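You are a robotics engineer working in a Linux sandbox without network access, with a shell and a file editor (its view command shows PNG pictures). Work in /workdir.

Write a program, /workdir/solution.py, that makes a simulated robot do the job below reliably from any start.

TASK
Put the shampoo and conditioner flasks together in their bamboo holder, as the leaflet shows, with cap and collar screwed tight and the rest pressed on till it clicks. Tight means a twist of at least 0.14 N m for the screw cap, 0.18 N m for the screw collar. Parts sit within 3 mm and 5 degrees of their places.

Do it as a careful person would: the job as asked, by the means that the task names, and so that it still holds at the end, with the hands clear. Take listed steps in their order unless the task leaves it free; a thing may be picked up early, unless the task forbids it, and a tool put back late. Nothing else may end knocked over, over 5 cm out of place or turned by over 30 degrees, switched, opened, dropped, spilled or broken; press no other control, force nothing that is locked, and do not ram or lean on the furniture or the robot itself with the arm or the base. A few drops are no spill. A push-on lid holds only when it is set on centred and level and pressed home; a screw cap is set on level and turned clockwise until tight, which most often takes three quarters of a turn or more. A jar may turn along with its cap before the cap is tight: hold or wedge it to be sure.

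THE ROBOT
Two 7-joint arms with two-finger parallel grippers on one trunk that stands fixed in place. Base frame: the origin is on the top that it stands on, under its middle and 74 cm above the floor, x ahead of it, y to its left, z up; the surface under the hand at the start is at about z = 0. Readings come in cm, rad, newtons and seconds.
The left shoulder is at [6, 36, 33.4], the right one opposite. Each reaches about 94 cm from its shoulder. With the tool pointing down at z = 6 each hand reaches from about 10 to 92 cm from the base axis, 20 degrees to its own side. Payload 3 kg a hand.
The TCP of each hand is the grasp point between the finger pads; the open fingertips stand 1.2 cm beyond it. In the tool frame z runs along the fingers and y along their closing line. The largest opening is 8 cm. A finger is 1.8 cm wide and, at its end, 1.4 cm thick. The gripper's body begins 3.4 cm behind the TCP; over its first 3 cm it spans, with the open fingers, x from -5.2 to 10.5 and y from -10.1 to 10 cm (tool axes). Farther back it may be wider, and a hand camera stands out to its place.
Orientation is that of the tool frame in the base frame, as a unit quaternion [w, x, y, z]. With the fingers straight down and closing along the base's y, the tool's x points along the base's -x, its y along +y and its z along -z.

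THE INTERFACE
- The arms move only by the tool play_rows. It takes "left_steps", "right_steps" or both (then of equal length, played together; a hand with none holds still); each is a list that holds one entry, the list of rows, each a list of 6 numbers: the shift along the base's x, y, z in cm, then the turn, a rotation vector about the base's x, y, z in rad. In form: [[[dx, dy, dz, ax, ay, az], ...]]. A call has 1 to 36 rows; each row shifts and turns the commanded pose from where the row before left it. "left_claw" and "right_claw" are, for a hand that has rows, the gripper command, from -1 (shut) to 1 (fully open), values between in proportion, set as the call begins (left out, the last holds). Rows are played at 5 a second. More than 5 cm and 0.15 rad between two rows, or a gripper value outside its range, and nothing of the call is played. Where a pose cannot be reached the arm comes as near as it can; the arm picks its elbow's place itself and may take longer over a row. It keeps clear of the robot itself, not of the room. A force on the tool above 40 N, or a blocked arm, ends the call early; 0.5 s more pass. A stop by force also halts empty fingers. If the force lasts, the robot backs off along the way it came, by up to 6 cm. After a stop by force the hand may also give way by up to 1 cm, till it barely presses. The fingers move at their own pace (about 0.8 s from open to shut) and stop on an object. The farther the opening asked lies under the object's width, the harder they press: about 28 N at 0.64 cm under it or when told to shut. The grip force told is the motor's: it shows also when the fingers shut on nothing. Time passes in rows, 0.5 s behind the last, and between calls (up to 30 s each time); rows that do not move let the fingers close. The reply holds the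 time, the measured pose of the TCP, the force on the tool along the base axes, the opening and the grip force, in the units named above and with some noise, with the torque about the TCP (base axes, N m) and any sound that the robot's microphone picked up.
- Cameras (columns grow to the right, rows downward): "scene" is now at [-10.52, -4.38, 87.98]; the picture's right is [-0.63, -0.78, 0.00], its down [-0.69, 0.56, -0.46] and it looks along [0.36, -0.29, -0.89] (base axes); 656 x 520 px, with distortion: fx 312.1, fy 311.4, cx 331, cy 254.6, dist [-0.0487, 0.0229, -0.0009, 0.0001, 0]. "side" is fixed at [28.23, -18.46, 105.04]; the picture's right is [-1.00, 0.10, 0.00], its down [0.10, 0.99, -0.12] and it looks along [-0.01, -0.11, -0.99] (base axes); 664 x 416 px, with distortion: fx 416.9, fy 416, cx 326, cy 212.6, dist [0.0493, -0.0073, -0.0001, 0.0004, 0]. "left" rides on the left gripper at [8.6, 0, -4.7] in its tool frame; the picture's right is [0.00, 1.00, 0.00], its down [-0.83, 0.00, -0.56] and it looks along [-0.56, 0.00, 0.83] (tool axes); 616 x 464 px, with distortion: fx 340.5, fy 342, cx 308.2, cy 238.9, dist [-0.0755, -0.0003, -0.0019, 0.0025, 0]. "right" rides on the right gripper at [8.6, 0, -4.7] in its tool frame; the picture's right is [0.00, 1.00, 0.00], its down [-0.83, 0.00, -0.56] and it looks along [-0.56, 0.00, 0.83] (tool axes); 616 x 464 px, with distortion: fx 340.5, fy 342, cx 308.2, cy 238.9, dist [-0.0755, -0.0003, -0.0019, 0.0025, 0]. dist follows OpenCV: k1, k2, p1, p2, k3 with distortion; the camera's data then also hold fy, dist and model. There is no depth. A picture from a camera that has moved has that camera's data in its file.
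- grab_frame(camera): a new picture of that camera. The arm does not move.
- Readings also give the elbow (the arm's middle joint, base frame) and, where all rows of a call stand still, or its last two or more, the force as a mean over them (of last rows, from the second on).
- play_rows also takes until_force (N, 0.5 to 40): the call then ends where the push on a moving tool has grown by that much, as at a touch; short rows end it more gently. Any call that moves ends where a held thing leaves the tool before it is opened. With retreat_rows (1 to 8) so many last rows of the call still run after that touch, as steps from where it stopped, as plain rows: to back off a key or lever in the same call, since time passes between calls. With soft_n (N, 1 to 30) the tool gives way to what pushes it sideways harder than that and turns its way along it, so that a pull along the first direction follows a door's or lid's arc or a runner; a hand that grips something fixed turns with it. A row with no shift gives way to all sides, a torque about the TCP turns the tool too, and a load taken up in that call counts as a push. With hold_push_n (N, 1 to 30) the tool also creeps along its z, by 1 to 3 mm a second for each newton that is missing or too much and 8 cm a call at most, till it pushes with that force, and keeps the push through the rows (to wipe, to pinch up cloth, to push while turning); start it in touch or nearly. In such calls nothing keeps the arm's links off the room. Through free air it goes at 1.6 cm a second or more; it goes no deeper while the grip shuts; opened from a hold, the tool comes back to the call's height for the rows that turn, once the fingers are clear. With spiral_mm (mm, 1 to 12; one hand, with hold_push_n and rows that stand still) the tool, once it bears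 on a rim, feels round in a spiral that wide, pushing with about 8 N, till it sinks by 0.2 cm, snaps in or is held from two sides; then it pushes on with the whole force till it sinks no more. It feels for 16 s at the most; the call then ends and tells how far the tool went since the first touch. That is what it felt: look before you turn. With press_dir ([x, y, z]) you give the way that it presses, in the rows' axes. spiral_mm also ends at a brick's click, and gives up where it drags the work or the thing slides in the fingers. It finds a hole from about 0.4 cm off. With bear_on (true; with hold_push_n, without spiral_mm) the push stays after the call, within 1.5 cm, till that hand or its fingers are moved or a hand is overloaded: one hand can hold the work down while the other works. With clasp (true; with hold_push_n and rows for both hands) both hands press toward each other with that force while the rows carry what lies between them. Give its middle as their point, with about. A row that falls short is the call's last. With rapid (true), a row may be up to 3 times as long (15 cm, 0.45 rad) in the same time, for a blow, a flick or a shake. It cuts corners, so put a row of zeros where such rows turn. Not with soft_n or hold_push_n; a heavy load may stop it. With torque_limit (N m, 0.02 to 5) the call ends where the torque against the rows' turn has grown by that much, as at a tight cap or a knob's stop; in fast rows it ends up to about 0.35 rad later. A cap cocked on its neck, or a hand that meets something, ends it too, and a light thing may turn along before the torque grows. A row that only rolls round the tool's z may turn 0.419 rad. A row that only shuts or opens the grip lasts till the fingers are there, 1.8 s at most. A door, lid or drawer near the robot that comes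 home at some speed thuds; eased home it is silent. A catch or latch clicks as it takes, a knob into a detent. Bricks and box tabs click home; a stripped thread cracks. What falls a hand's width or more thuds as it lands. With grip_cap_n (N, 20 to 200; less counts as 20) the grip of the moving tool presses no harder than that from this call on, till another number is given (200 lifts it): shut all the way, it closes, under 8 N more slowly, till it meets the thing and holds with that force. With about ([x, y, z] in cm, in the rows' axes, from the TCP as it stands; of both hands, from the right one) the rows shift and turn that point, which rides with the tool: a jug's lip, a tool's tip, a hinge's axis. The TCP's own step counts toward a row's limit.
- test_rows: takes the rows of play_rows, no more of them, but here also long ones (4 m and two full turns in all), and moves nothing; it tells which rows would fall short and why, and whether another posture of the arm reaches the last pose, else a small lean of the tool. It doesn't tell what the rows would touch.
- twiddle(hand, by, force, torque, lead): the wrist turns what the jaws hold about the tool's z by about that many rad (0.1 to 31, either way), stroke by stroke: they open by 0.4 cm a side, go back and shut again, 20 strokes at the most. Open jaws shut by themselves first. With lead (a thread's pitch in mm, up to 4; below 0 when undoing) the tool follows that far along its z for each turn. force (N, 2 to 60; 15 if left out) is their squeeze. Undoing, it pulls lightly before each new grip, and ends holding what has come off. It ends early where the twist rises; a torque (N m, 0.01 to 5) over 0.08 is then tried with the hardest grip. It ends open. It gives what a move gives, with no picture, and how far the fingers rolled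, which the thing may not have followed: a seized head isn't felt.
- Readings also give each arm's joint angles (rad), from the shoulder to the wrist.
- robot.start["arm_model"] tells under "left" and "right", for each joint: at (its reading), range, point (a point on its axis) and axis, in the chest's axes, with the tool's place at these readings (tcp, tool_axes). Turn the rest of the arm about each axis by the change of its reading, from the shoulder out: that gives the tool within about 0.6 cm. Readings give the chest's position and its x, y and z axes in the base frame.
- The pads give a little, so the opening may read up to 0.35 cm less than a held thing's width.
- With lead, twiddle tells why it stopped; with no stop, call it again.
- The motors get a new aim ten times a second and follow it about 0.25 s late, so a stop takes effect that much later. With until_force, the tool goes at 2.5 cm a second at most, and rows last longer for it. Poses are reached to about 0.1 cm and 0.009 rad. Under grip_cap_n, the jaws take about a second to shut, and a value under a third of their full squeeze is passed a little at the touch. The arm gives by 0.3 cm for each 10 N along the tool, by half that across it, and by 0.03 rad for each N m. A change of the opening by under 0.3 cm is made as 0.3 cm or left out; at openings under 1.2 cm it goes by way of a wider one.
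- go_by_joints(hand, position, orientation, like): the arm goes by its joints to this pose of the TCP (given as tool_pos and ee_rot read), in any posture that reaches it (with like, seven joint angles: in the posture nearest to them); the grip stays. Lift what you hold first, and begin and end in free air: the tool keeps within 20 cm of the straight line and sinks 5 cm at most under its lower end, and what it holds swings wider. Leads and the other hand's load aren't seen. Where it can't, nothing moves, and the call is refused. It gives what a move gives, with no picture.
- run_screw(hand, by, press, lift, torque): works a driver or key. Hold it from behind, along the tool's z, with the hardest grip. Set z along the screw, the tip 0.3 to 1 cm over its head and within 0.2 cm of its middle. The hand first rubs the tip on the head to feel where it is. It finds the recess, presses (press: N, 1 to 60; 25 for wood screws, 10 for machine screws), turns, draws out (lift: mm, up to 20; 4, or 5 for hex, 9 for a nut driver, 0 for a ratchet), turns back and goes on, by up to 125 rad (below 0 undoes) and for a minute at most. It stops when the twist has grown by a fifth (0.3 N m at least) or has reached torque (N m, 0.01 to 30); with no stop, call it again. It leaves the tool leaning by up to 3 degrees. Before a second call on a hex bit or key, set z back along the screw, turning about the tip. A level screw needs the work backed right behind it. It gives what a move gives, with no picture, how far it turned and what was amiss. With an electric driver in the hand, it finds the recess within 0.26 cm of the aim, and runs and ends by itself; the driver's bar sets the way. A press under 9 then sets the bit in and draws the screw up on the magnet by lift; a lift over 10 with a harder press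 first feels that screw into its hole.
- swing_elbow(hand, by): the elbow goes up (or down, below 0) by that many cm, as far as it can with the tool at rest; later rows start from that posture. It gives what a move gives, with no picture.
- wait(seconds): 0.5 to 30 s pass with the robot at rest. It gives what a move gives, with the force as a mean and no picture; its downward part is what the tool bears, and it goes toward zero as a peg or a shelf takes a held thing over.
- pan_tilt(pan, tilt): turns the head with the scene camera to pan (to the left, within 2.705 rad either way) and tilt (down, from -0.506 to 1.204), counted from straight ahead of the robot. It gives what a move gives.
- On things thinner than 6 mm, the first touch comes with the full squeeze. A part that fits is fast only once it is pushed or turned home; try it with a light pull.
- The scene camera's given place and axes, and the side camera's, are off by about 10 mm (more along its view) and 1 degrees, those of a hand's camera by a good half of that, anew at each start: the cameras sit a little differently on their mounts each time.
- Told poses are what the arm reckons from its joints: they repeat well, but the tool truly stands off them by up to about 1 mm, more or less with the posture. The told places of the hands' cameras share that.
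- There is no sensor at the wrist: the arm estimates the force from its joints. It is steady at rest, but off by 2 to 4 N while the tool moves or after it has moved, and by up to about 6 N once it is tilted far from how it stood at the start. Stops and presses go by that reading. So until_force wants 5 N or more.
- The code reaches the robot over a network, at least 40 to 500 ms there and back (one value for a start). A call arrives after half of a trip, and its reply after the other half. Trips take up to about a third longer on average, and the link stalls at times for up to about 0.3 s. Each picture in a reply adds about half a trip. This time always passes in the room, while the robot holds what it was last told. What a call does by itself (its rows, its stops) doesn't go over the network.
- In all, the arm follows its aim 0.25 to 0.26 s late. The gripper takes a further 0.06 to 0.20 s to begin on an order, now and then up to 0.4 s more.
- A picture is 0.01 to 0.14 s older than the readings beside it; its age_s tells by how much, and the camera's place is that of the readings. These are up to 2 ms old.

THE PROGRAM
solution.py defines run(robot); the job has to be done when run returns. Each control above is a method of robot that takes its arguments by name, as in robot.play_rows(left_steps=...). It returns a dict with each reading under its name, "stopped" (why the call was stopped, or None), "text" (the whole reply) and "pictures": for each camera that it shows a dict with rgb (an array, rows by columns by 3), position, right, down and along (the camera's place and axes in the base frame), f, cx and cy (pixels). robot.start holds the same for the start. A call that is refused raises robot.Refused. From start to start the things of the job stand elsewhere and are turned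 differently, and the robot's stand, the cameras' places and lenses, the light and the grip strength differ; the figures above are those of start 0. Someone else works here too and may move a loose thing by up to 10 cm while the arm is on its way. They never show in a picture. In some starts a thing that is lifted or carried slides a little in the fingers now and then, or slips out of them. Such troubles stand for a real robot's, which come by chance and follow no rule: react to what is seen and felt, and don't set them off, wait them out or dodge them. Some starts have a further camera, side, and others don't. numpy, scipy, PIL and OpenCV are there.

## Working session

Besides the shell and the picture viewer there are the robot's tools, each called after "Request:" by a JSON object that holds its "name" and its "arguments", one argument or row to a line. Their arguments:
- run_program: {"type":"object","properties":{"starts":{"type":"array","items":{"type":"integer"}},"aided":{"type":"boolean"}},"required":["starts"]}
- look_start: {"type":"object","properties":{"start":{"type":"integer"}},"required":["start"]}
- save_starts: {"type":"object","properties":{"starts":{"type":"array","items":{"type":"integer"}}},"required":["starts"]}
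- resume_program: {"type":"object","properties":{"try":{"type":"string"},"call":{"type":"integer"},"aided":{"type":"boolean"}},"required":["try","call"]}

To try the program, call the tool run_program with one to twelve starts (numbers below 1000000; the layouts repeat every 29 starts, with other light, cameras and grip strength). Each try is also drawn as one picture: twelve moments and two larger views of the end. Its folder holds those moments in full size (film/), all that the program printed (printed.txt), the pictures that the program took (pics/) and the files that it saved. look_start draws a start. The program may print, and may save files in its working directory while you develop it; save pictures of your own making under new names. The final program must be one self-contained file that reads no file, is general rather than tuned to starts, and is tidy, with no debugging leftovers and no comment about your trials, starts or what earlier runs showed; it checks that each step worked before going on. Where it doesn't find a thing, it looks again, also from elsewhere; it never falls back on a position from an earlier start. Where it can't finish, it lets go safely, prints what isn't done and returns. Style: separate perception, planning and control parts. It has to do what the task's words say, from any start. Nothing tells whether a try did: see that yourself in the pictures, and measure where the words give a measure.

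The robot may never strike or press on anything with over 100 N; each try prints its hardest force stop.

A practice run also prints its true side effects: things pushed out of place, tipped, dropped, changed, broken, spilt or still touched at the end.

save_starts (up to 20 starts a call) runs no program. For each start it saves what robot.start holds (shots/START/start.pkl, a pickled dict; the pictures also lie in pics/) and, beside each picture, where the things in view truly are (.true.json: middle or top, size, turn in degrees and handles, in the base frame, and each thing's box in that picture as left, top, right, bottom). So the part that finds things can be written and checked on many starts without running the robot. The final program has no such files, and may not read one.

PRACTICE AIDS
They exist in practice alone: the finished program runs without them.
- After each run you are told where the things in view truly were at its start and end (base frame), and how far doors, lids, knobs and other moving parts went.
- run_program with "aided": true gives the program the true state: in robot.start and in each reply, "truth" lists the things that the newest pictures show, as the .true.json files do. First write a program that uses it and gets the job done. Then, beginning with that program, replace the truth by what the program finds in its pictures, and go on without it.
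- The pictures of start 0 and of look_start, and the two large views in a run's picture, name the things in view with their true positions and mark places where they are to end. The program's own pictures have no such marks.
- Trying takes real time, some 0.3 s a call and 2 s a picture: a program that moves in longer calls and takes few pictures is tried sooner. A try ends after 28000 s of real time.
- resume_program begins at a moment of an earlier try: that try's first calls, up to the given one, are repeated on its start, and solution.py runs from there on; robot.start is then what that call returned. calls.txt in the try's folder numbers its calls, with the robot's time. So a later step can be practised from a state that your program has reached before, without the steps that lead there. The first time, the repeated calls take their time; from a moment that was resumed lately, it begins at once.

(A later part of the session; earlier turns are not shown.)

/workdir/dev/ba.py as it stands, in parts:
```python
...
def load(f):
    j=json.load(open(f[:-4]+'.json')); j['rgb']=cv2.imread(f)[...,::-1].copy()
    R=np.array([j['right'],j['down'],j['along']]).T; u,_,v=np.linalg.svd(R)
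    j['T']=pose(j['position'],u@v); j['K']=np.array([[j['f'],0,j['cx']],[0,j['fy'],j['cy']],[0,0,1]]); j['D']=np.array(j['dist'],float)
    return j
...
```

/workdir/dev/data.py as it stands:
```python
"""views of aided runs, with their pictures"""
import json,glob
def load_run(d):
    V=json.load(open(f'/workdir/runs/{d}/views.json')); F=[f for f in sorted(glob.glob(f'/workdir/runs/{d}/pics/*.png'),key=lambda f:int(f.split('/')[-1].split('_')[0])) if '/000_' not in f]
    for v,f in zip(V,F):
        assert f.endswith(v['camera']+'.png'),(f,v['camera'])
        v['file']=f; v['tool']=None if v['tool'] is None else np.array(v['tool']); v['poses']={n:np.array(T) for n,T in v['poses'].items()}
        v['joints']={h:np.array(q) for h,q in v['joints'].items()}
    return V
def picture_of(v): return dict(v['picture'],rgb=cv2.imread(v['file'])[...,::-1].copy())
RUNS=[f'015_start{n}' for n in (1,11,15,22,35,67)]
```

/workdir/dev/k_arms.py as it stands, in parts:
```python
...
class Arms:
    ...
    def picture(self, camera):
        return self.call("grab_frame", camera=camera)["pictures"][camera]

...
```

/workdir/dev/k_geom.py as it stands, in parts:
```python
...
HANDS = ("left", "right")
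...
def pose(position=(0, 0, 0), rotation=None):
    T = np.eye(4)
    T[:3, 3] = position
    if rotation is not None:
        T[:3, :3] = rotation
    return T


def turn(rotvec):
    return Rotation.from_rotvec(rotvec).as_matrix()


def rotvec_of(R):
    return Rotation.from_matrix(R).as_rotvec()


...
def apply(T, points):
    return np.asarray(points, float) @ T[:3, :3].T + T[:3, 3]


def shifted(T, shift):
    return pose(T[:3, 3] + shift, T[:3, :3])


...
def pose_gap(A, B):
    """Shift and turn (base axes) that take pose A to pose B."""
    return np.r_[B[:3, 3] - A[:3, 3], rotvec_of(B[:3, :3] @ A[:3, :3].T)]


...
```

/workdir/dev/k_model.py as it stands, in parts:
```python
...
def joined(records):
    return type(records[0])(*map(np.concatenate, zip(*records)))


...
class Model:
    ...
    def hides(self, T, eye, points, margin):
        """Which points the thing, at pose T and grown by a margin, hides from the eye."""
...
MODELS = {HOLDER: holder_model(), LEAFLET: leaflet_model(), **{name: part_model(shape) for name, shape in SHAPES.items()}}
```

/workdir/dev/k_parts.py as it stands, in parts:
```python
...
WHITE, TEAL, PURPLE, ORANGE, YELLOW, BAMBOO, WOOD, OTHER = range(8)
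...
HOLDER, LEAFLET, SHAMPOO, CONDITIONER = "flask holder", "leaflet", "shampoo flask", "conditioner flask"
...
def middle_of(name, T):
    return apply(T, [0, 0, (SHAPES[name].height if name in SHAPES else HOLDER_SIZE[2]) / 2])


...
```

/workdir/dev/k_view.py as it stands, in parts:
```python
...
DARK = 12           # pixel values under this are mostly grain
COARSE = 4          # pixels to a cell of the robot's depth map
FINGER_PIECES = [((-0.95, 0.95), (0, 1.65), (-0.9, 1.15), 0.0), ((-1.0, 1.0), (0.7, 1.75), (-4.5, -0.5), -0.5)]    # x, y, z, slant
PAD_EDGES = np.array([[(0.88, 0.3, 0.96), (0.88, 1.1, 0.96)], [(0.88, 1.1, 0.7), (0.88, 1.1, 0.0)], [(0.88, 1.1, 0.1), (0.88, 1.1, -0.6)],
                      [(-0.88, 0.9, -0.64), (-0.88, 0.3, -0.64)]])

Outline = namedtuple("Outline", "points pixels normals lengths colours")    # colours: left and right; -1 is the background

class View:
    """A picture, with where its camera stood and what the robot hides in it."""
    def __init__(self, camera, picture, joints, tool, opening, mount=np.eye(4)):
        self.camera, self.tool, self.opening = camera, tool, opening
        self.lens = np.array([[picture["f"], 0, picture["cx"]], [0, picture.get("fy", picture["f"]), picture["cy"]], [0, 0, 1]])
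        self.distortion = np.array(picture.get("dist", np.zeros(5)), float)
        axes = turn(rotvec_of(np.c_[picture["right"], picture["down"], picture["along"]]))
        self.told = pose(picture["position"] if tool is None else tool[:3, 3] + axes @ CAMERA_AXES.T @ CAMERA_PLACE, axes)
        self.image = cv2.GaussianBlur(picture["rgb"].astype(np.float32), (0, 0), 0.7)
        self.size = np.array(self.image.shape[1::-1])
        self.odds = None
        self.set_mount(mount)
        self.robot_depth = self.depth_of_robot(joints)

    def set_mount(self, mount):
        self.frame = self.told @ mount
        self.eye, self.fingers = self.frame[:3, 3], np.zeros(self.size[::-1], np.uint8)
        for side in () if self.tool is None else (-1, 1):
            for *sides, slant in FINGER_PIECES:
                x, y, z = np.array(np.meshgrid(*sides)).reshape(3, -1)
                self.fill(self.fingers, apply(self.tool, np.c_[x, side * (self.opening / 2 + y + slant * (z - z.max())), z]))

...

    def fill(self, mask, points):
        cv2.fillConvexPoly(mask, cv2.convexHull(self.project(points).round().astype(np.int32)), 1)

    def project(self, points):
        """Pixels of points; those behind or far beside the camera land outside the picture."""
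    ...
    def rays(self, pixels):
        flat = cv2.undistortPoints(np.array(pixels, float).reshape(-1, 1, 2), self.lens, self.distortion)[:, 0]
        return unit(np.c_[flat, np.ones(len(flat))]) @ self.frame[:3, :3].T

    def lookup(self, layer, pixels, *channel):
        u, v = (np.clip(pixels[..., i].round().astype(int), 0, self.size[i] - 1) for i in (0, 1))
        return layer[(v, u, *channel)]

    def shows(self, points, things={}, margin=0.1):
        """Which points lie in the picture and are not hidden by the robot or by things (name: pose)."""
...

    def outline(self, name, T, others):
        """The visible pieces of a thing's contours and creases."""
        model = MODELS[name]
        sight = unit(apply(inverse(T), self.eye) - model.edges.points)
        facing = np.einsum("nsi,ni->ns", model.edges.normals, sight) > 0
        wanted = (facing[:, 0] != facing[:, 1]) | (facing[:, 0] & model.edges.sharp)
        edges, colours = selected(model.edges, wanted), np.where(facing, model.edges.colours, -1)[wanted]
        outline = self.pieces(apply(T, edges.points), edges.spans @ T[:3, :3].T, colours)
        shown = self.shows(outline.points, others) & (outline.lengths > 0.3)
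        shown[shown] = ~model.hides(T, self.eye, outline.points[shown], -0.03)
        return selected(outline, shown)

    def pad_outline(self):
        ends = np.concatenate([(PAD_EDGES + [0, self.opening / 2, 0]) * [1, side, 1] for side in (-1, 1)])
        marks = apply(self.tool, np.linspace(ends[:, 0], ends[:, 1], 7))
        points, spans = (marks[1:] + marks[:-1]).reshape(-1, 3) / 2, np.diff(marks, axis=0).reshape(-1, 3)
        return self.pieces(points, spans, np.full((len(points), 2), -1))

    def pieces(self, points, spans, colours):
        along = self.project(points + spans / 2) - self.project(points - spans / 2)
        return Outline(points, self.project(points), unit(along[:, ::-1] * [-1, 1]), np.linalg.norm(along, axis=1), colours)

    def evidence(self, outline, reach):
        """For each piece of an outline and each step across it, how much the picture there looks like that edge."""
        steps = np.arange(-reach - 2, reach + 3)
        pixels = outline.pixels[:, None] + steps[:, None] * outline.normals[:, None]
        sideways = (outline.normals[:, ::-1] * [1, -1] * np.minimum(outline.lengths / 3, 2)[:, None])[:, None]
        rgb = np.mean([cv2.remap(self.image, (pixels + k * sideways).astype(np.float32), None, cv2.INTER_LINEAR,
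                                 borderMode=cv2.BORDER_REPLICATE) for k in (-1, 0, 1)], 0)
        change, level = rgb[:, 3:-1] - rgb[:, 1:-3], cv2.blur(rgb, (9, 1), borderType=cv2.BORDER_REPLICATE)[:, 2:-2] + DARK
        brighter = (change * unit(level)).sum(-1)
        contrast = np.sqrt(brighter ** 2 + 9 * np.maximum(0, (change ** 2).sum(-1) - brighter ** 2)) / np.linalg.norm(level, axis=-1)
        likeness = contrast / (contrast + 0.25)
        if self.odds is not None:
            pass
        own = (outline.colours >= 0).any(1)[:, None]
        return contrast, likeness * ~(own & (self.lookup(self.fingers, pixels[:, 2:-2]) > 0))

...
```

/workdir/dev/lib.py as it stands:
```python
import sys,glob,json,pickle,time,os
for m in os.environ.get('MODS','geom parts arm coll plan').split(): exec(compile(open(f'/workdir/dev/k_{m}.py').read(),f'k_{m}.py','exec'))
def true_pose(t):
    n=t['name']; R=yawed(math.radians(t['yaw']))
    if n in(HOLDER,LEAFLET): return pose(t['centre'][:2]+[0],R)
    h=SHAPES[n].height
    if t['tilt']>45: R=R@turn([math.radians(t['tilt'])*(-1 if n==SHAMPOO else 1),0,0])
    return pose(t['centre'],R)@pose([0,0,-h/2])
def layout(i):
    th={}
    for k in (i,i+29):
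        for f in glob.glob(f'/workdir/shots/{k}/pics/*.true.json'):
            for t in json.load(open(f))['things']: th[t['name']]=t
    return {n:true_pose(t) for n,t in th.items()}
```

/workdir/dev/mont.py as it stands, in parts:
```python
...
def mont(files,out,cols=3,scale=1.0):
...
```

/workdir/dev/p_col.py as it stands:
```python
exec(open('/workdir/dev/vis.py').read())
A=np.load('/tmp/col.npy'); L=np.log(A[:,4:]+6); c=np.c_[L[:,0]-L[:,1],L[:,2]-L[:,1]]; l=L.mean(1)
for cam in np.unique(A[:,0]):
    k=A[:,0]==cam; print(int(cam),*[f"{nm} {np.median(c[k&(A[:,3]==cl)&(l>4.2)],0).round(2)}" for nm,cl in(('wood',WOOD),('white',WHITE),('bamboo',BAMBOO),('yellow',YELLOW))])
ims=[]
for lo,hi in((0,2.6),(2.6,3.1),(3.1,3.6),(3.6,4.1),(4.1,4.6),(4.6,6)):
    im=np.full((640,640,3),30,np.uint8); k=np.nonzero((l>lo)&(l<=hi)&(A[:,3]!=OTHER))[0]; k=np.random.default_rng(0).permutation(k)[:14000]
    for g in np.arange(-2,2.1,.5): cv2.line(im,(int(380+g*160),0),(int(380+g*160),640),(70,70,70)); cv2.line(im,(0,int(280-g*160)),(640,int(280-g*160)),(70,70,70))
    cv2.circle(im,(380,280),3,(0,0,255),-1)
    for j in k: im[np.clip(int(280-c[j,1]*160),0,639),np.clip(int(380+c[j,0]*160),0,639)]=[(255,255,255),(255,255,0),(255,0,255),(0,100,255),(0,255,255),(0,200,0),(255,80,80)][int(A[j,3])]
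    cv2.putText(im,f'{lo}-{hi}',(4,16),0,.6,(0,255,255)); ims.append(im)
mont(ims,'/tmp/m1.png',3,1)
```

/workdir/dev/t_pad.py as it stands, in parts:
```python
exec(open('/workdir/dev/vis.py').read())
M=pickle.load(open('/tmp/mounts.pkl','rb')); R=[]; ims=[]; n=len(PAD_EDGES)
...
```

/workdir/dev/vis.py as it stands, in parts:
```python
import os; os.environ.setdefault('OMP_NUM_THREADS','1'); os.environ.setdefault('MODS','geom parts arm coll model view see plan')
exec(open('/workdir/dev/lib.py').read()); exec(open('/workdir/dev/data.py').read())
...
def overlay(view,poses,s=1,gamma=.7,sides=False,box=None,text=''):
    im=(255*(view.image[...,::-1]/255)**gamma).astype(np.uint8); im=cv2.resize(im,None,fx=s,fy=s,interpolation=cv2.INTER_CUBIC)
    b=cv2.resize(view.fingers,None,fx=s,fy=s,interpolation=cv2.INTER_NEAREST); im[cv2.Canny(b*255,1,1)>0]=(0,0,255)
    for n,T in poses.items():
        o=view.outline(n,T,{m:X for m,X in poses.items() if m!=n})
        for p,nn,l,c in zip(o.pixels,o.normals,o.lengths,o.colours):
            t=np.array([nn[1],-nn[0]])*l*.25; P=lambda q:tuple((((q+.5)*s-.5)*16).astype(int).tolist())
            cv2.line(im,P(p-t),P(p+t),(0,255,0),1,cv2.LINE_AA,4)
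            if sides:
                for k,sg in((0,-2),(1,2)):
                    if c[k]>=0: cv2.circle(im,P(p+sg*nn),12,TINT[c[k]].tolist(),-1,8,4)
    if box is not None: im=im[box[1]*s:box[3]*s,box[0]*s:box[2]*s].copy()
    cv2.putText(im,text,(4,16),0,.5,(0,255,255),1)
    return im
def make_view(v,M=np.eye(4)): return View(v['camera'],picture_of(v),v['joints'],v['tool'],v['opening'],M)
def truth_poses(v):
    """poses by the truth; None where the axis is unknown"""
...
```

View /tmp/m1.png

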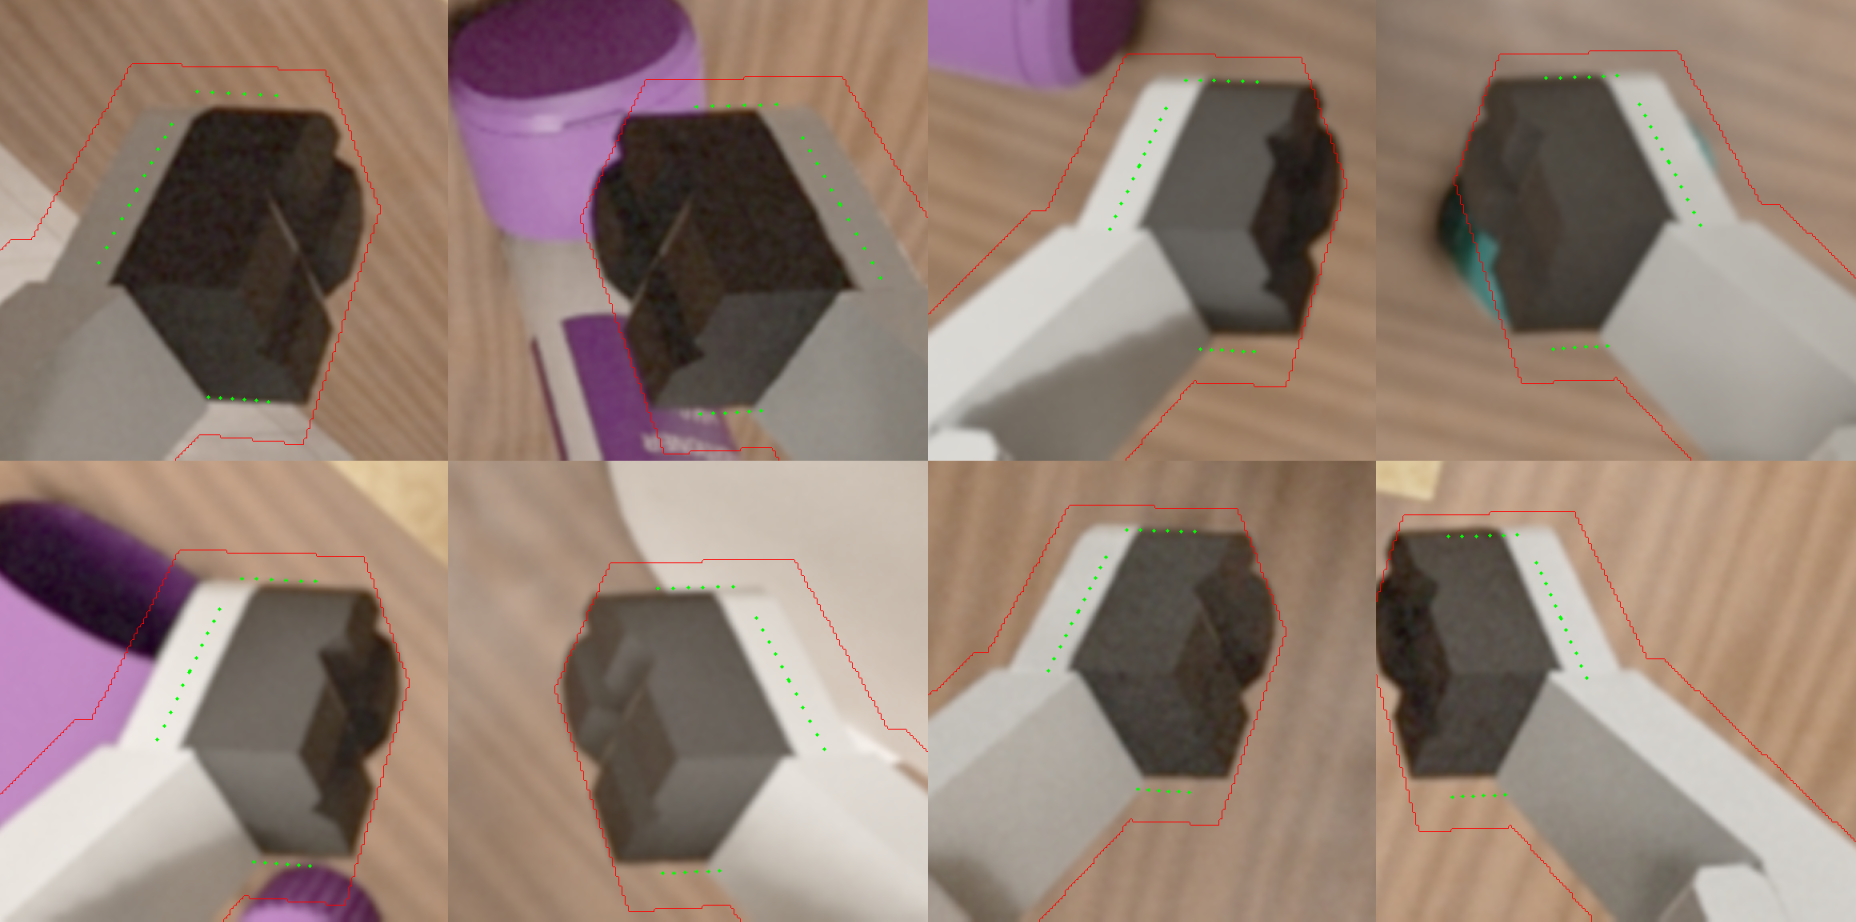

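```bash
cd /workdir; python3 - <<'E'
s=open('dev/k_view.py').read()
a=s.index('PAD_EDGES ='); b=s.index('Outline = ')
s=s[:a]+'''PAD_EDGES = np.array([[(0.88, 0.25, 0.96), (0.88, 0.8, 0.96)], [(0.88, 0.93, 0.75), (0.88, 0.93, -0.4)],
                      [(-0.88, 0.8, -0.53), (-0.88, 0.2, -0.53)]])

'''+s[b:]
a=s.index('Trace = ')
open('dev/k_view.py','w').write(s[:a].rstrip()+'\n')
E
cat > dev/k_fit.py <<'E'


# --------------------------------------------------------------------------
# Perception: laying outlines on the edges in a picture. Parameters are counted
# in deviations from what was expected; a freedom is the twist for each of them.
# --------------------------------------------------------------------------

Trace = namedtuple("Trace", "slopes weights contrast likeness")

MOUNT_DOUBT = np.array([0.6] * 3 + [0.015] * 3)
ARM_DOUBT = 0.04


def on_table(shift, spin):
    return np.diag([shift, shift, 0, 0, 0, spin])[[0, 1, 5]]


def twisted(twist, pivot=np.zeros(3)):
    """The motion that shifts by twist[:3] and turns by twist[3:] about the pivot."""
    return pose(pivot + twist[:3], turn(twist[3:])) @ pose(-pivot)


def traced(view, outline, reach, pivot):
    return Trace(view.slopes(outline, pivot), outline.lengths / 12, *view.evidence(outline, reach))


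def best_guess(trace, x):
    """The parameters, among many tried, under which the most pieces lie on edges; x is where the trace was taken."""
    random, reach, best, spread = np.random.default_rng(0), trace.likeness.shape[1] // 2, x, 1.2
    rows = np.arange(len(trace.weights))
    for width in (reach / 8, reach / 12, 0):
        table = cv2.GaussianBlur(trace.likeness, (0, 1), max(width, 0.8), borderType=cv2.BORDER_REPLICATE)
        table = np.c_[table, table.mean(1)] * trace.weights[:, None]
        tried = best + random.normal(0, spread, (400, len(x))) * (np.arange(400) > 0)[:, None]
        columns = np.round((tried - x) @ trace.slopes.T).astype(int) + reach
        columns[(columns < 0) | (columns > 2 * reach)] = -1
        best, spread = tried[(8 * table[rows, columns].sum(1) - (tried ** 2).sum(1) / 2).argmax()], spread / 2.5
    return best


def settled(trace, x, start):
    """Least squares from start on, with each piece drawn to the likeliest edge near it."""
    reach, rows = trace.likeness.shape[1] // 2, np.arange(len(trace.weights))
    before, here, after = trace.contrast[:, :-2], trace.contrast[:, 1:-1], trace.contrast[:, 2:]
    peaks = np.arange(1 - reach, reach) + np.clip((after - before) / (2 * np.maximum(2 * here - before - after, 1e-6)), -1, 1)
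    strength = np.where((here >= before) & (here >= after), trace.likeness[:, 1:-1], 0) ** 2
    for width in (2.0, 1.5, 1.0, 1.0):
        misses = peaks - (trace.slopes @ (start - x))[:, None]
        chances = strength * np.exp(-misses ** 2 / (2 * width ** 2))
        chosen = chances.argmax(1)
        weights = 4 * trace.weights * chances[rows, chosen] / (chances.sum(1) + 0.05) * np.sqrt(strength[rows, chosen])
        information = (trace.slopes.T * weights) @ trace.slopes + np.eye(len(x))
        start = start + np.linalg.solve(information, trace.slopes.T @ (weights * misses[rows, chosen]) - start)
    return start, information


def fitted(view, group, others, pivot, freedom, searches=2):
    """The motion that lays the outline of some things (name: pose) on the picture, and what doubt of it is left."""
    x, information = np.zeros(len(freedom)), np.eye(len(freedom))
    stray = view.scale(pivot) * np.abs(freedom[:, :3]).max()
    for stage in range(searches + 2):
        motion = twisted(x @ freedom, pivot)
        outline = view.outline({name: motion @ T for name, T in group.items()}, others)
        if not len(outline.points):
            break
        reach = int(np.clip(2.5 * stray / (stage + 1), 7, 36)) if stage < searches else 5
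        trace = traced(view, outline, reach, apply(motion, pivot))
        trace = trace._replace(slopes=trace.slopes @ freedom.T)
        x, information = settled(trace, x, best_guess(trace, x) if stage < searches else x)
    return twisted(x @ freedom, pivot), np.sqrt(np.diag(np.linalg.inv(information)))


def mount_fit(views, poses):
    """The camera's place on its mount and the things' poses that fit several pictures best, and the mount's doubt."""
    freedom, pivots = on_table(0.7, 0.1), {name: middle_of(name, T) for name, T in poses.items()}
    columns = {key: slice(6 + 3 * i, 9 + 3 * i) for i, key in enumerate([*poses, *views])}
    x = np.zeros(6 + 3 * len(columns))
    for stage, reach in enumerate((24, 14, 8, 5, 5, 5)):
        mount, traces, pulls = twisted(x[:6] * MOUNT_DOUBT), [], []
        now = {name: twisted(x[columns[name]] @ freedom, pivots[name]) @ T for name, T in poses.items()}
        for view in views:
            view.set_mount(mount)
            things = {name: shifted(T, x[columns[view]] * ARM_DOUBT) for name, T in now.items()}
            outlines = {name: view.outline({name: T}, things) for name, T in things.items()}
            for name, outline in {**outlines, **({None: view.pad_outline()} if stage else {})}.items():
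                if len(outline.points) < 8:
                    continue
                trace = traced(view, outline, reach, view.eye)
                shift, slopes = trace.slopes[:, :3], np.zeros((len(outline.points), len(x)))
                slopes[:, :6] = -(trace.slopes.reshape(-1, 3) @ view.frame[:3, :3]).reshape(-1, 6) * MOUNT_DOUBT
                own = shift * 0.2
                if name:
                    own = slopes[:, columns[name]] = view.slopes(outline, middle_of(name, things[name])) @ freedom.T
                    slopes[:, columns[view]] = shift * ARM_DOUBT
                traces.append(trace._replace(slopes=slopes))
                if stage < 3:
                    alone, zero = trace._replace(slopes=own / (1 + stage / 2)), np.zeros(3)
                    pulls.append(alone.slopes @ settled(alone, zero, best_guess(alone, zero))[0])
        trace = joined(traces)
        if pulls:
            x = x + agreed_step(trace, np.concatenate(pulls), x)
        else:
            x, information = settled(trace, x, x)
    return twisted(x[:6] * MOUNT_DOUBT), now, np.sqrt(np.diag(np.linalg.inv(information))[:6]) * MOUNT_DOUBT


def agreed_step(trace, pulls, x):
    """The change of the parameters that moves most pieces as far as they are pulled."""
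    step = np.zeros(len(x))
    for width in (10, 5, 3, 2):
        trust = trace.weights / (1 + ((trace.slopes @ step - pulls) / width) ** 2) ** 2
        step = np.linalg.solve((trace.slopes.T * trust) @ trace.slopes + np.eye(len(x)), trace.slopes.T @ (trust * pulls) - x)
    return step
E
python3 - <<'E'
s=open('/workdir/dev/k_view.py').read()
s=s.replace('''    def outline(self, name, T, others):
        """The visible pieces of a thing's contours and creases."""
        model''','''    def scale(self, point):
        """Pixels to a cm at a point."""
        return self.lens[0, 0] / np.linalg.norm(point - self.eye)

    def outline(self, group, others):
        """The visible pieces of the contours and creases of some things, with others standing about."""
        things = {**others, **group}
        return joined([self.contours(name, T, {other: X for other, X in things.items() if other != name})
                       for name, T in group.items()])

    def contours(self, name, T, others):
        model''')
s=s.replace("return contrast, likeness * ~(","return contrast, likeness.astype(np.float32) * ~(")
open('/workdir/dev/k_view.py','w').write(s)
s=open('/workdir/dev/vis.py').read().replace("model view see","model view fit see").replace("view.outline(n,T,{m:X for m,X in poses.items() if m!=n})","view.outline({n:T},poses)")
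open('/workdir/dev/vis.py','w').write(s)
E
cat > dev/t_cal.py <<'E'
exec(open('/workdir/dev/vis.py').read())
ims=[]; out={}
for d in RUNS:
    V=load_run(d)
    for last,v in enumerate(V):
        for a in v['asked']:
            if a[0]=='calibrate':
                R=[u for u in V if u['call'] in a[1]]; W=[make_view(u) for u in R]; t=time.time()
                poses={}
                for u in R: poses.update(truth_poses(u))
                poses.pop(LEAFLET,0)
                M,now,doubt=mount_fit(W,poses); out[d,v['camera']]=M
                M2,_,_=mount_fit(W,{HOLDER:poses[HOLDER]})
                print(d,v['camera'],M[:3,3],rotvec_of(M[:3,:3]),'sd',doubt,'holder only',pose_gap(M,M2),round(time.time()-t,1))
                E=np.array([middle_of(n,now[n])-middle_of(n,poses[n]) for n in now])[:,:2]; print('    err',E.mean(0),abs(E-E.mean(0)).max(1).round(2))
pickle.dump(out,open('/tmp/mounts.pkl','wb'))
E
python3 dev/t_cal.py
```

```text
015_start1 left [-0.094  0.322  0.681] [ 0.003 -0.008 -0.001] sd [0.011 0.004 0.005 0.    0.001 0.001] holder only [ 0.025  0.013 -0.006  0.002 -0.002  0.001] 1.2
    err [ 0.03  -0.001] [0.04 0.05 0.06 0.16 0.02 0.03 0.04 0.06 0.13 0.07 0.06]
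015_start1 right [ 0.115  0.355 -0.266] [-0.    -0.002  0.006] sd [0.009 0.005 0.007 0.    0.    0.001] holder only [-0.24   0.169  0.438  0.008  0.002  0.001] 1.4
    err [-0.062 -0.055] [0.09 0.11 0.13 0.04 0.12 0.08 0.13 0.08 0.15 0.07 0.14]
015_start11 left [-0.189 -0.1   -0.087] [ 0.002 -0.005 -0.003] sd [0.011 0.006 0.006 0.    0.001 0.001] holder only [-0.015 -0.008  0.002 -0.001  0.001 -0.   ] 1.0
    err [ 0.034 -0.004] [0.05 0.04 0.09 0.03 0.03 0.03 0.03 0.03 0.09 0.03 0.06]
015_start11 right [ 0.099  0.153 -0.402] [-0.001  0.022 -0.008] sd [0.011 0.009 0.012 0.    0.    0.001] holder only [ 0.639  0.189 -0.182  0.006 -0.013  0.008] 1.2
    err [-0.292 -0.035] [0.12 0.41 0.43 0.29 0.37 0.25 0.51 0.23 0.54 0.16 0.27]
015_start15 left [ 0.535  0.466 -0.478] [-0.001  0.002 -0.005] sd [0.01  0.004 0.006 0.    0.    0.001] holder only [-0.131 -0.036  0.034 -0.     0.005 -0.013] 1.2
    err [-0.114 -0.014] [0.01 0.06 0.14 0.   0.05 0.1  0.07 0.05 0.11 0.16 0.05]
015_start15 right [0.623 0.033 0.007] [-0.008  0.013 -0.018] sd [0.011 0.005 0.006 0.    0.001 0.001] holder only [ 0.002 -0.023  0.013 -0.002 -0.001 -0.001] 1.2
    err [-0.023 -0.   ] [0.04 0.03 0.05 0.04 0.02 0.08 0.05 0.1  0.19 0.03 0.03]
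015_start22 right [-0.272  0.303  0.127] [-0.002 -0.006 -0.004] sd [0.009 0.005 0.006 0.    0.    0.001] holder only [-0.009  0.02  -0.008  0.002  0.001  0.001] 1.3
    err [-0.054  0.014] [0.05 0.09 0.04 0.11 0.01 0.02 0.11 0.05 0.21 0.08 0.04]
015_start22 left [-0.048  0.005 -0.076] [0.004 0.006 0.01 ] sd [0.008 0.004 0.006 0.    0.    0.001] holder only [-0.005 -0.012  0.007 -0.001  0.    -0.   ] 1.4
    err [-0.029  0.102] [0.02 0.04 0.03 0.07 0.04 0.07 0.13 0.1  0.11 0.07 0.02]
015_start35 left [0.04  0.101 0.288] [-0.006 -0.003 -0.003] sd [0.01  0.005 0.006 0.    0.001 0.001] holder only [-0.005 -0.004  0.002 -0.     0.    -0.   ] 1.1
    err [-0.039 -0.024] [0.03 0.02 0.06 0.04 0.01 0.04 0.09 0.07 0.06 0.04 0.02]
015_start35 right [-0.448  0.471 -0.099] [-0.002  0.013  0.013] sd [0.008 0.004 0.006 0.    0.    0.001] holder only [ 0.364  0.224  0.321  0.006 -0.009  0.004] 1.3
    err [ 0.075 -0.011] [0.01 0.06 0.08 0.04 0.11 0.03 0.12 0.11 0.02 0.03 0.  ]
015_start67 left [0.364 0.753 0.531] [-0.01  -0.01   0.012] sd [0.01  0.005 0.005 0.    0.001 0.001] holder only [-0.037  0.005 -0.005  0.001  0.002 -0.002] 1.3
    err [ 0.007 -0.035] [0.04 0.09 0.04 0.04 0.05 0.06 0.05 0.04 0.05 0.08 0.04]
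```

```bash
cd /workdir; sed -i 's/\bOTHER\b/SHADE/g' dev/k_parts.py dev/k_model.py dev/p_col.py
python3 - <<'E'
s=open('/workdir/dev/k_view.py').read()
s=s.replace('''        self.odds = None
''','''        logs = np.log(self.image + DARK / 2)
        self.tones = np.dstack([logs[..., 0] - logs[..., 1], logs[..., 2] - logs[..., 1], logs.mean(-1) - 4])
        self.odds = None
''')
s=s.replace('''    def fill(self''','''    def cast(self):
        """How far the table's wood is off its usual tone, or None if too little of it is seen in good light."""
        points = np.array([(x, y, 0.0) for x in range(8, 56) for y in range(-44, 45)])
        tones = self.lookup(self.tones, self.project(points[self.shows(points)])) - WOOD_TONE
        tones = tones[(np.hypot(tones[:, 0], tones[:, 1]) < 0.22) & (np.abs(tones[:, 2]) < 0.7)]
        return np.median(tones, 0) * [1, 1, 0] if len(tones) > 300 else None

    def fill(self''')
s=s.replace("COARSE = 4 ","WOOD_TONE = np.array([0.33, -0.28, 0.5])     # log ratios of red and blue to green, and log brightness\nCOARSE = 4 ")
open('/workdir/dev/k_view.py','w').write(s)
E
cat > dev/t_col.py <<'E'
exec(open('/workdir/dev/vis.py').read())
M=pickle.load(open('/tmp/mounts.pkl','rb')); rows=[]; rg=np.random.default_rng(0); names=list(MODELS); casts={}
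M[RUNS[0],'right']=twisted(np.array([-0.123,0.144,-0.555,-0.002,-0.001,0.005])); M[RUNS[1],'right']=twisted(np.array([0.397,0.094,-0.947,-0.001,0.018,-0.004]))
for r,d in enumerate(RUNS):
    for i,v in enumerate(load_run(d)):
        if v['camera']=='scene': continue
        w=make_view(v,M[d,v['camera']]); P=truth_poses(v); cam=2*r+(v['camera']=='right'); c=w.cast()
        if c is not None: casts.setdefault(cam,[]).append(c)
        edge=np.zeros(w.size[::-1],np.uint8)
        for n,T in P.items():
            o=w.outline({n:T},{}); sil=o.colours[:,0]!=o.colours[:,1]
            for p,l in zip(o.pixels[sil],o.lengths[sil]): cv2.circle(edge,tuple(p.round().astype(int).tolist()),3+int(l/2),1,-1)
        for n,T in P.items():
            m=MODELS[n]; pts=apply(T,m.patches.points); ok=((w.eye-pts)*(m.patches.normals@T[:3,:3].T)).sum(1)>0
            ok&=w.shows(pts,{k:X for k,X in P.items() if k!=n},.3); ok[ok]=~m.hides(T,w.eye,pts[ok],-.03); px=w.project(pts); ok&=w.lookup(edge,px)==0
            for k in rg.permutation(np.nonzero(ok)[0])[:60]: rows.append((cam,i,names.index(n),m.patches.colours[k],*w.lookup(w.tones,px[k])))
        px=rg.uniform(0,1,(500,2))*w.size; ry=w.rays(px); pts=w.eye-ry*(w.eye[2]/np.minimum(ry[:,2],-.01))[:,None]
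        hull=cv2.convexHull(np.array([T[:2,3] for T in load_run(d)[6]['poses'].values()],np.float32)) if i<3 else hull
        ok=w.shows(pts,{**v['poses'],**P},1.)&(w.lookup(w.robot_depth,px)>500)&np.array([cv2.pointPolygonTest(hull,(float(x),float(y)),True)>-5 for x,y,_ in pts])
        for k in np.nonzero(ok)[0][:150]: rows.append((cam,i,-1,WOOD,*w.lookup(w.tones,px[k])))
A=np.array(rows)
for cam,c in casts.items(): c=np.array(c); print(cam,len(c),np.median(c[:4],0)[:2],np.median(c,0)[:2],c.std(0)[:2]); A[A[:,0]==cam,4:]-=np.median(c,0)
np.save('/tmp/col.npy',A); print(len(rows))
E
python3 dev/t_col.py
cat > dev/train.py <<'E'
import numpy as np,sys
from scipy.optimize import minimize
np.set_printoptions(suppress=True,linewidth=170,precision=2)
A=np.load('/tmp/col.npy'); A=A[(A[:,3]<7)&(A[:,2]!=1)]; rg=np.random.default_rng(0)
A=A[~((A[:,2]==0)&np.isin(A[:,3],(1,2)))]
y=A[:,3].astype(int); X=A[:,4:]+rg.normal(0,1,(len(A),3))*[.015,.02,.15]
def feat(X): u,v,l=X.T; return np.c_[np.ones(len(u)),u,v,l,u*u,v*v,l*l,u*v,u*l,v*l]
F=feat(X); w=(1/np.bincount(y))[y]*np.array([1.5,1,1,1,1,.8,2.2])[y]*np.clip((X[:,2]+1.8)/.6,.1,1); w/=w.sum(); Y=np.eye(7)[y]
S=np.array([3,30,30,3,30,30,3,30,10,10.])
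def f(W):
    W=W.reshape(10,7); Z=F@(W*S[:,None]); Z-=Z.max(1,keepdims=True); P=np.exp(Z); P/=P.sum(1,keepdims=True); p=.97*P[np.arange(len(y)),y]+.03/7
    g=(w*(.97*P[np.arange(len(y)),y]/p))[:,None]*(P-Y)
    return -(w*np.log(p)).sum()+3e-4*(W**2).sum(),((F.T@g)*S[:,None]+6e-4*W).ravel()
W=minimize(f,np.zeros(70),jac=True,method='L-BFGS-B',options=dict(maxiter=1500)).x.reshape(10,7)*S[:,None]; W=(W-W[:,6:]).round(1); np.save('/tmp/W.npy',W)
Z=feat(A[:,4:])@W; P=np.exp(Z-Z.max(1,keepdims=True)); P/=P.sum(1,keepdims=True)
print(repr(W.T)); print(np.array([P[y==k].mean(0) for k in range(7)]))
for n in range(12): print(n,[(k,P[(A[:,2]==n)&(y==k),k].mean().round(2).item()) for k in np.unique(y[A[:,2]==n]).tolist()])
E
python3 dev/train.py
```

```text
0 34 [ 0.021 -0.031] [ 0.026 -0.02 ] [0.018 0.027]
1 18 [ 0.007 -0.042] [ 0.016 -0.049] [0.02  0.029]
2 41 [ 0.016 -0.046] [ 0.033 -0.069] [0.026 0.033]
3 19 [ 0.004 -0.051] [-0.008 -0.035] [0.037 0.037]
4 43 [-0.011  0.041] [-0.01  0.04] [0.017 0.02 ]
5 6 [-0.002  0.008] [-0.002  0.017] [0.015 0.024]
7 35 [-0.033  0.036] [-0.026  0.027] [0.018 0.024]
6 22 [-0.013  0.049] [-0.009  0.042] [0.035 0.045]
8 35 [ 0.018 -0.089] [ 0.032 -0.098] [0.036 0.028]
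9 13 [-0.014 -0.071] [-0.002 -0.08 ] [0.022 0.028]
10 22 [-0.067  0.082] [-0.066  0.076] [0.013 0.017]
126974
array([[  9.2, -50.7, -26.7,  -0.2, -13.4,   2.3,   0.5,  32.8,  -6.5,   6. ],
       [  4. , -99.4, -72.2,  -0.3,  28.5, -18. ,  -1.1,  42. , -12.2,   0.1],
       [  0.7,  -6.2,  35.7,  -2.1,  44.5,  10.7,  -0.4,  20.6,   7.5,  -6.3],
       [ -3.3, -35.2,   4.3,  -2.2,  66.3,  21.8,   0.1,   1.1,  -3. , -23.2],
       [ -3.4, -81.4, -69.7,  -4.2,  24.1,   8.9,   2.1,  53.6, -26.6, -18.9],
       [ -1.7, -71.7, -70.3,   2.3,  -0.4, -32.1,   1.6,  -9.9,  -6.1,   0.9],
       [  0. ,   0. ,   0. ,   0. ,   0. ,   0. ,   0. ,   0. ,   0. ,   0. ]])
[[0.88 0.01 0.01 0.   0.01 0.03 0.05]
 [0.01 0.97 0.   0.   0.   0.01 0.  ]
 [0.01 0.   0.96 0.   0.01 0.   0.02]
 [0.   0.   0.   0.95 0.02 0.   0.02]
 [0.01 0.   0.   0.   0.92 0.06 0.01]
 [0.04 0.   0.   0.   0.07 0.87 0.01]
 [0.03 0.   0.   0.01 0.   0.   0.95]]
0 [(5, 0.87)]
1 []
2 [(0, 0.82), (1, 0.87)]
3 [(0, 0.76), (2, 0.83)]
4 [(3, 0.95)]
5 [(4, 0.92)]
6 [(1, 1.0)]
7 [(0, 0.98)]
8 [(2, 0.96)]
9 [(0, 0.93), (1, 1.0)]
10 [(2, 0.99)]
11 [(1, 1.0)]
```

```bash
cd /workdir; python3 - <<'E'
import numpy as np
W=np.load('/tmp/W.npy').T
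tab='COLOUR_ODDS = np.array([     # log odds of each colour against wood, as a polynomial in a pixel\'s tone\n'+',\n'.join('    ('+', '.join(f'{x:g}' if x else '0' for x in r+0.)+')' for r in W[:6])+'], np.float32)\n'
s=open('/workdir/dev/k_view.py').read()
s=s.replace("COARSE = 4 ",tab+"COARSE = 4 ")
s=s.replace('''    def fill(self''','''    def classify(self, cast):
        """Works out for each pixel the chance of each colour, and how deep in shade it is."""
        u, v, light = np.moveaxis(self.tones - cast.astype(np.float32), -1, 0)
        terms = np.dstack([np.ones_like(u), u, v, light, u * u, v * v, light * light, u * v, u * light, v * light])
        logs = np.dstack([terms @ COLOUR_ODDS.T, np.zeros_like(u)])
        odds = np.exp(logs - logs.max(-1, keepdims=True))
        self.odds = np.dstack([odds / odds.sum(-1, keepdims=True), np.clip((1.2 - light) / 2.2, 0, 1)])
        self.odds[..., [YELLOW, BAMBOO]] += 0.6 * self.odds[..., [BAMBOO, YELLOW]]

    def fill(self''')
s=s.replace('''        if self.odds is not None:
            pass
        own = (outline.colours >= 0).any(1)[:, None]
        return contrast, likeness.astype(np.float32) * ~(own & (self.lookup(self.fingers, pixels[:, 2:-2]) > 0))''','''        own = np.where(outline.colours < 0, outline.colours[:, ::-1], outline.colours)
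        left, right = self.lookup(self.odds, pixels[:, :-4], own[:, :1]), self.lookup(self.odds, pixels[:, 4:], own[:, 1:])
        open_left, open_right = (outline.colours < 0).T[..., None]
        match = np.where(open_left, right - left / 2, np.where(open_right, left - right / 2, (left + right) / 2))
        return contrast, (likeness * (0.25 + 0.75 * np.maximum(match, 0))).astype(np.float32)''')
s=s.replace("        return self.pieces(points, spans, np.full((len(points), 2), -1))","        return self.pieces(points, spans, np.tile(np.repeat([(SHADE, -1), (-1, SHADE)], len(PAD_EDGES), 0), (6, 1)))")
open('/workdir/dev/k_view.py','w').write(s)
s=open('/workdir/dev/vis.py').read()
s=s.replace("def make_view(v,M=np.eye(4)): return View(v['camera'],picture_of(v),v['joints'],v['tool'],v['opening'],M)",'''CASTS={}
def make_view(v,M=np.eye(4)):
    w=View(v['camera'],picture_of(v),v['joints'],v['tool'],v['opening'],M); c=w.cast(); L=CASTS.setdefault((v['file'].split('/')[-3],v['camera']),[])
    if c is not None: L.append(c)
    w.classify(np.median(L,0) if L else np.zeros(3)); return w
def classmap(w): return np.clip(w.odds[...,:7]@np.array([(255,255,255),(255,255,0),(255,0,255),(0,100,255),(0,255,255),(0,160,0),(60,20,20)]),0,255).astype(np.uint8)
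def shot(n,cam='scene'):
    s=pickle.load(open(f'/workdir/shots/{n}/start.pkl','rb')); w=View(cam,s['pictures'][cam],{h:np.array(s[h+'_joint angles']) for h in HANDS},None,None); c=w.cast(); w.classify(c); return w''')
open('/workdir/dev/vis.py','w').write(s)
E
python3 - <<'E'
exec(open('/workdir/dev/vis.py').read())
ims=[]
for n in (0,5,14,22): w=shot(n); ims+=[classmap(w)]
V=load_run(RUNS[0]); U=load_run(RUNS[5])
for v in (V[2],V[4],V[6],V[41],V[42],V[59],V[55],U[3],U[4],U[10],U[14],U[16]): t=time.time(); w=make_view(v); t=time.time()-t; ims+=[classmap(w)]
o=w.pad_outline(); print(t,np.c_[o.pixels,o.normals,o.colours][:6])
mont(ims,'/tmp/m1.png',4,.75)
E
```

```text
0.07698893547058105 [[255.995 358.611   0.011  -1.      7.     -1.   ]
 [230.58  368.056  -0.98   -0.2     7.     -1.   ]
 [239.007 444.992  -0.025   1.      7.     -1.   ]
 [360.77  358.836   0.007   1.     -1.      7.   ]
 [386.367 368.411  -0.979   0.206  -1.      7.   ]
 [378.211 445.462  -0.018  -1.     -1.      7.   ]]
```

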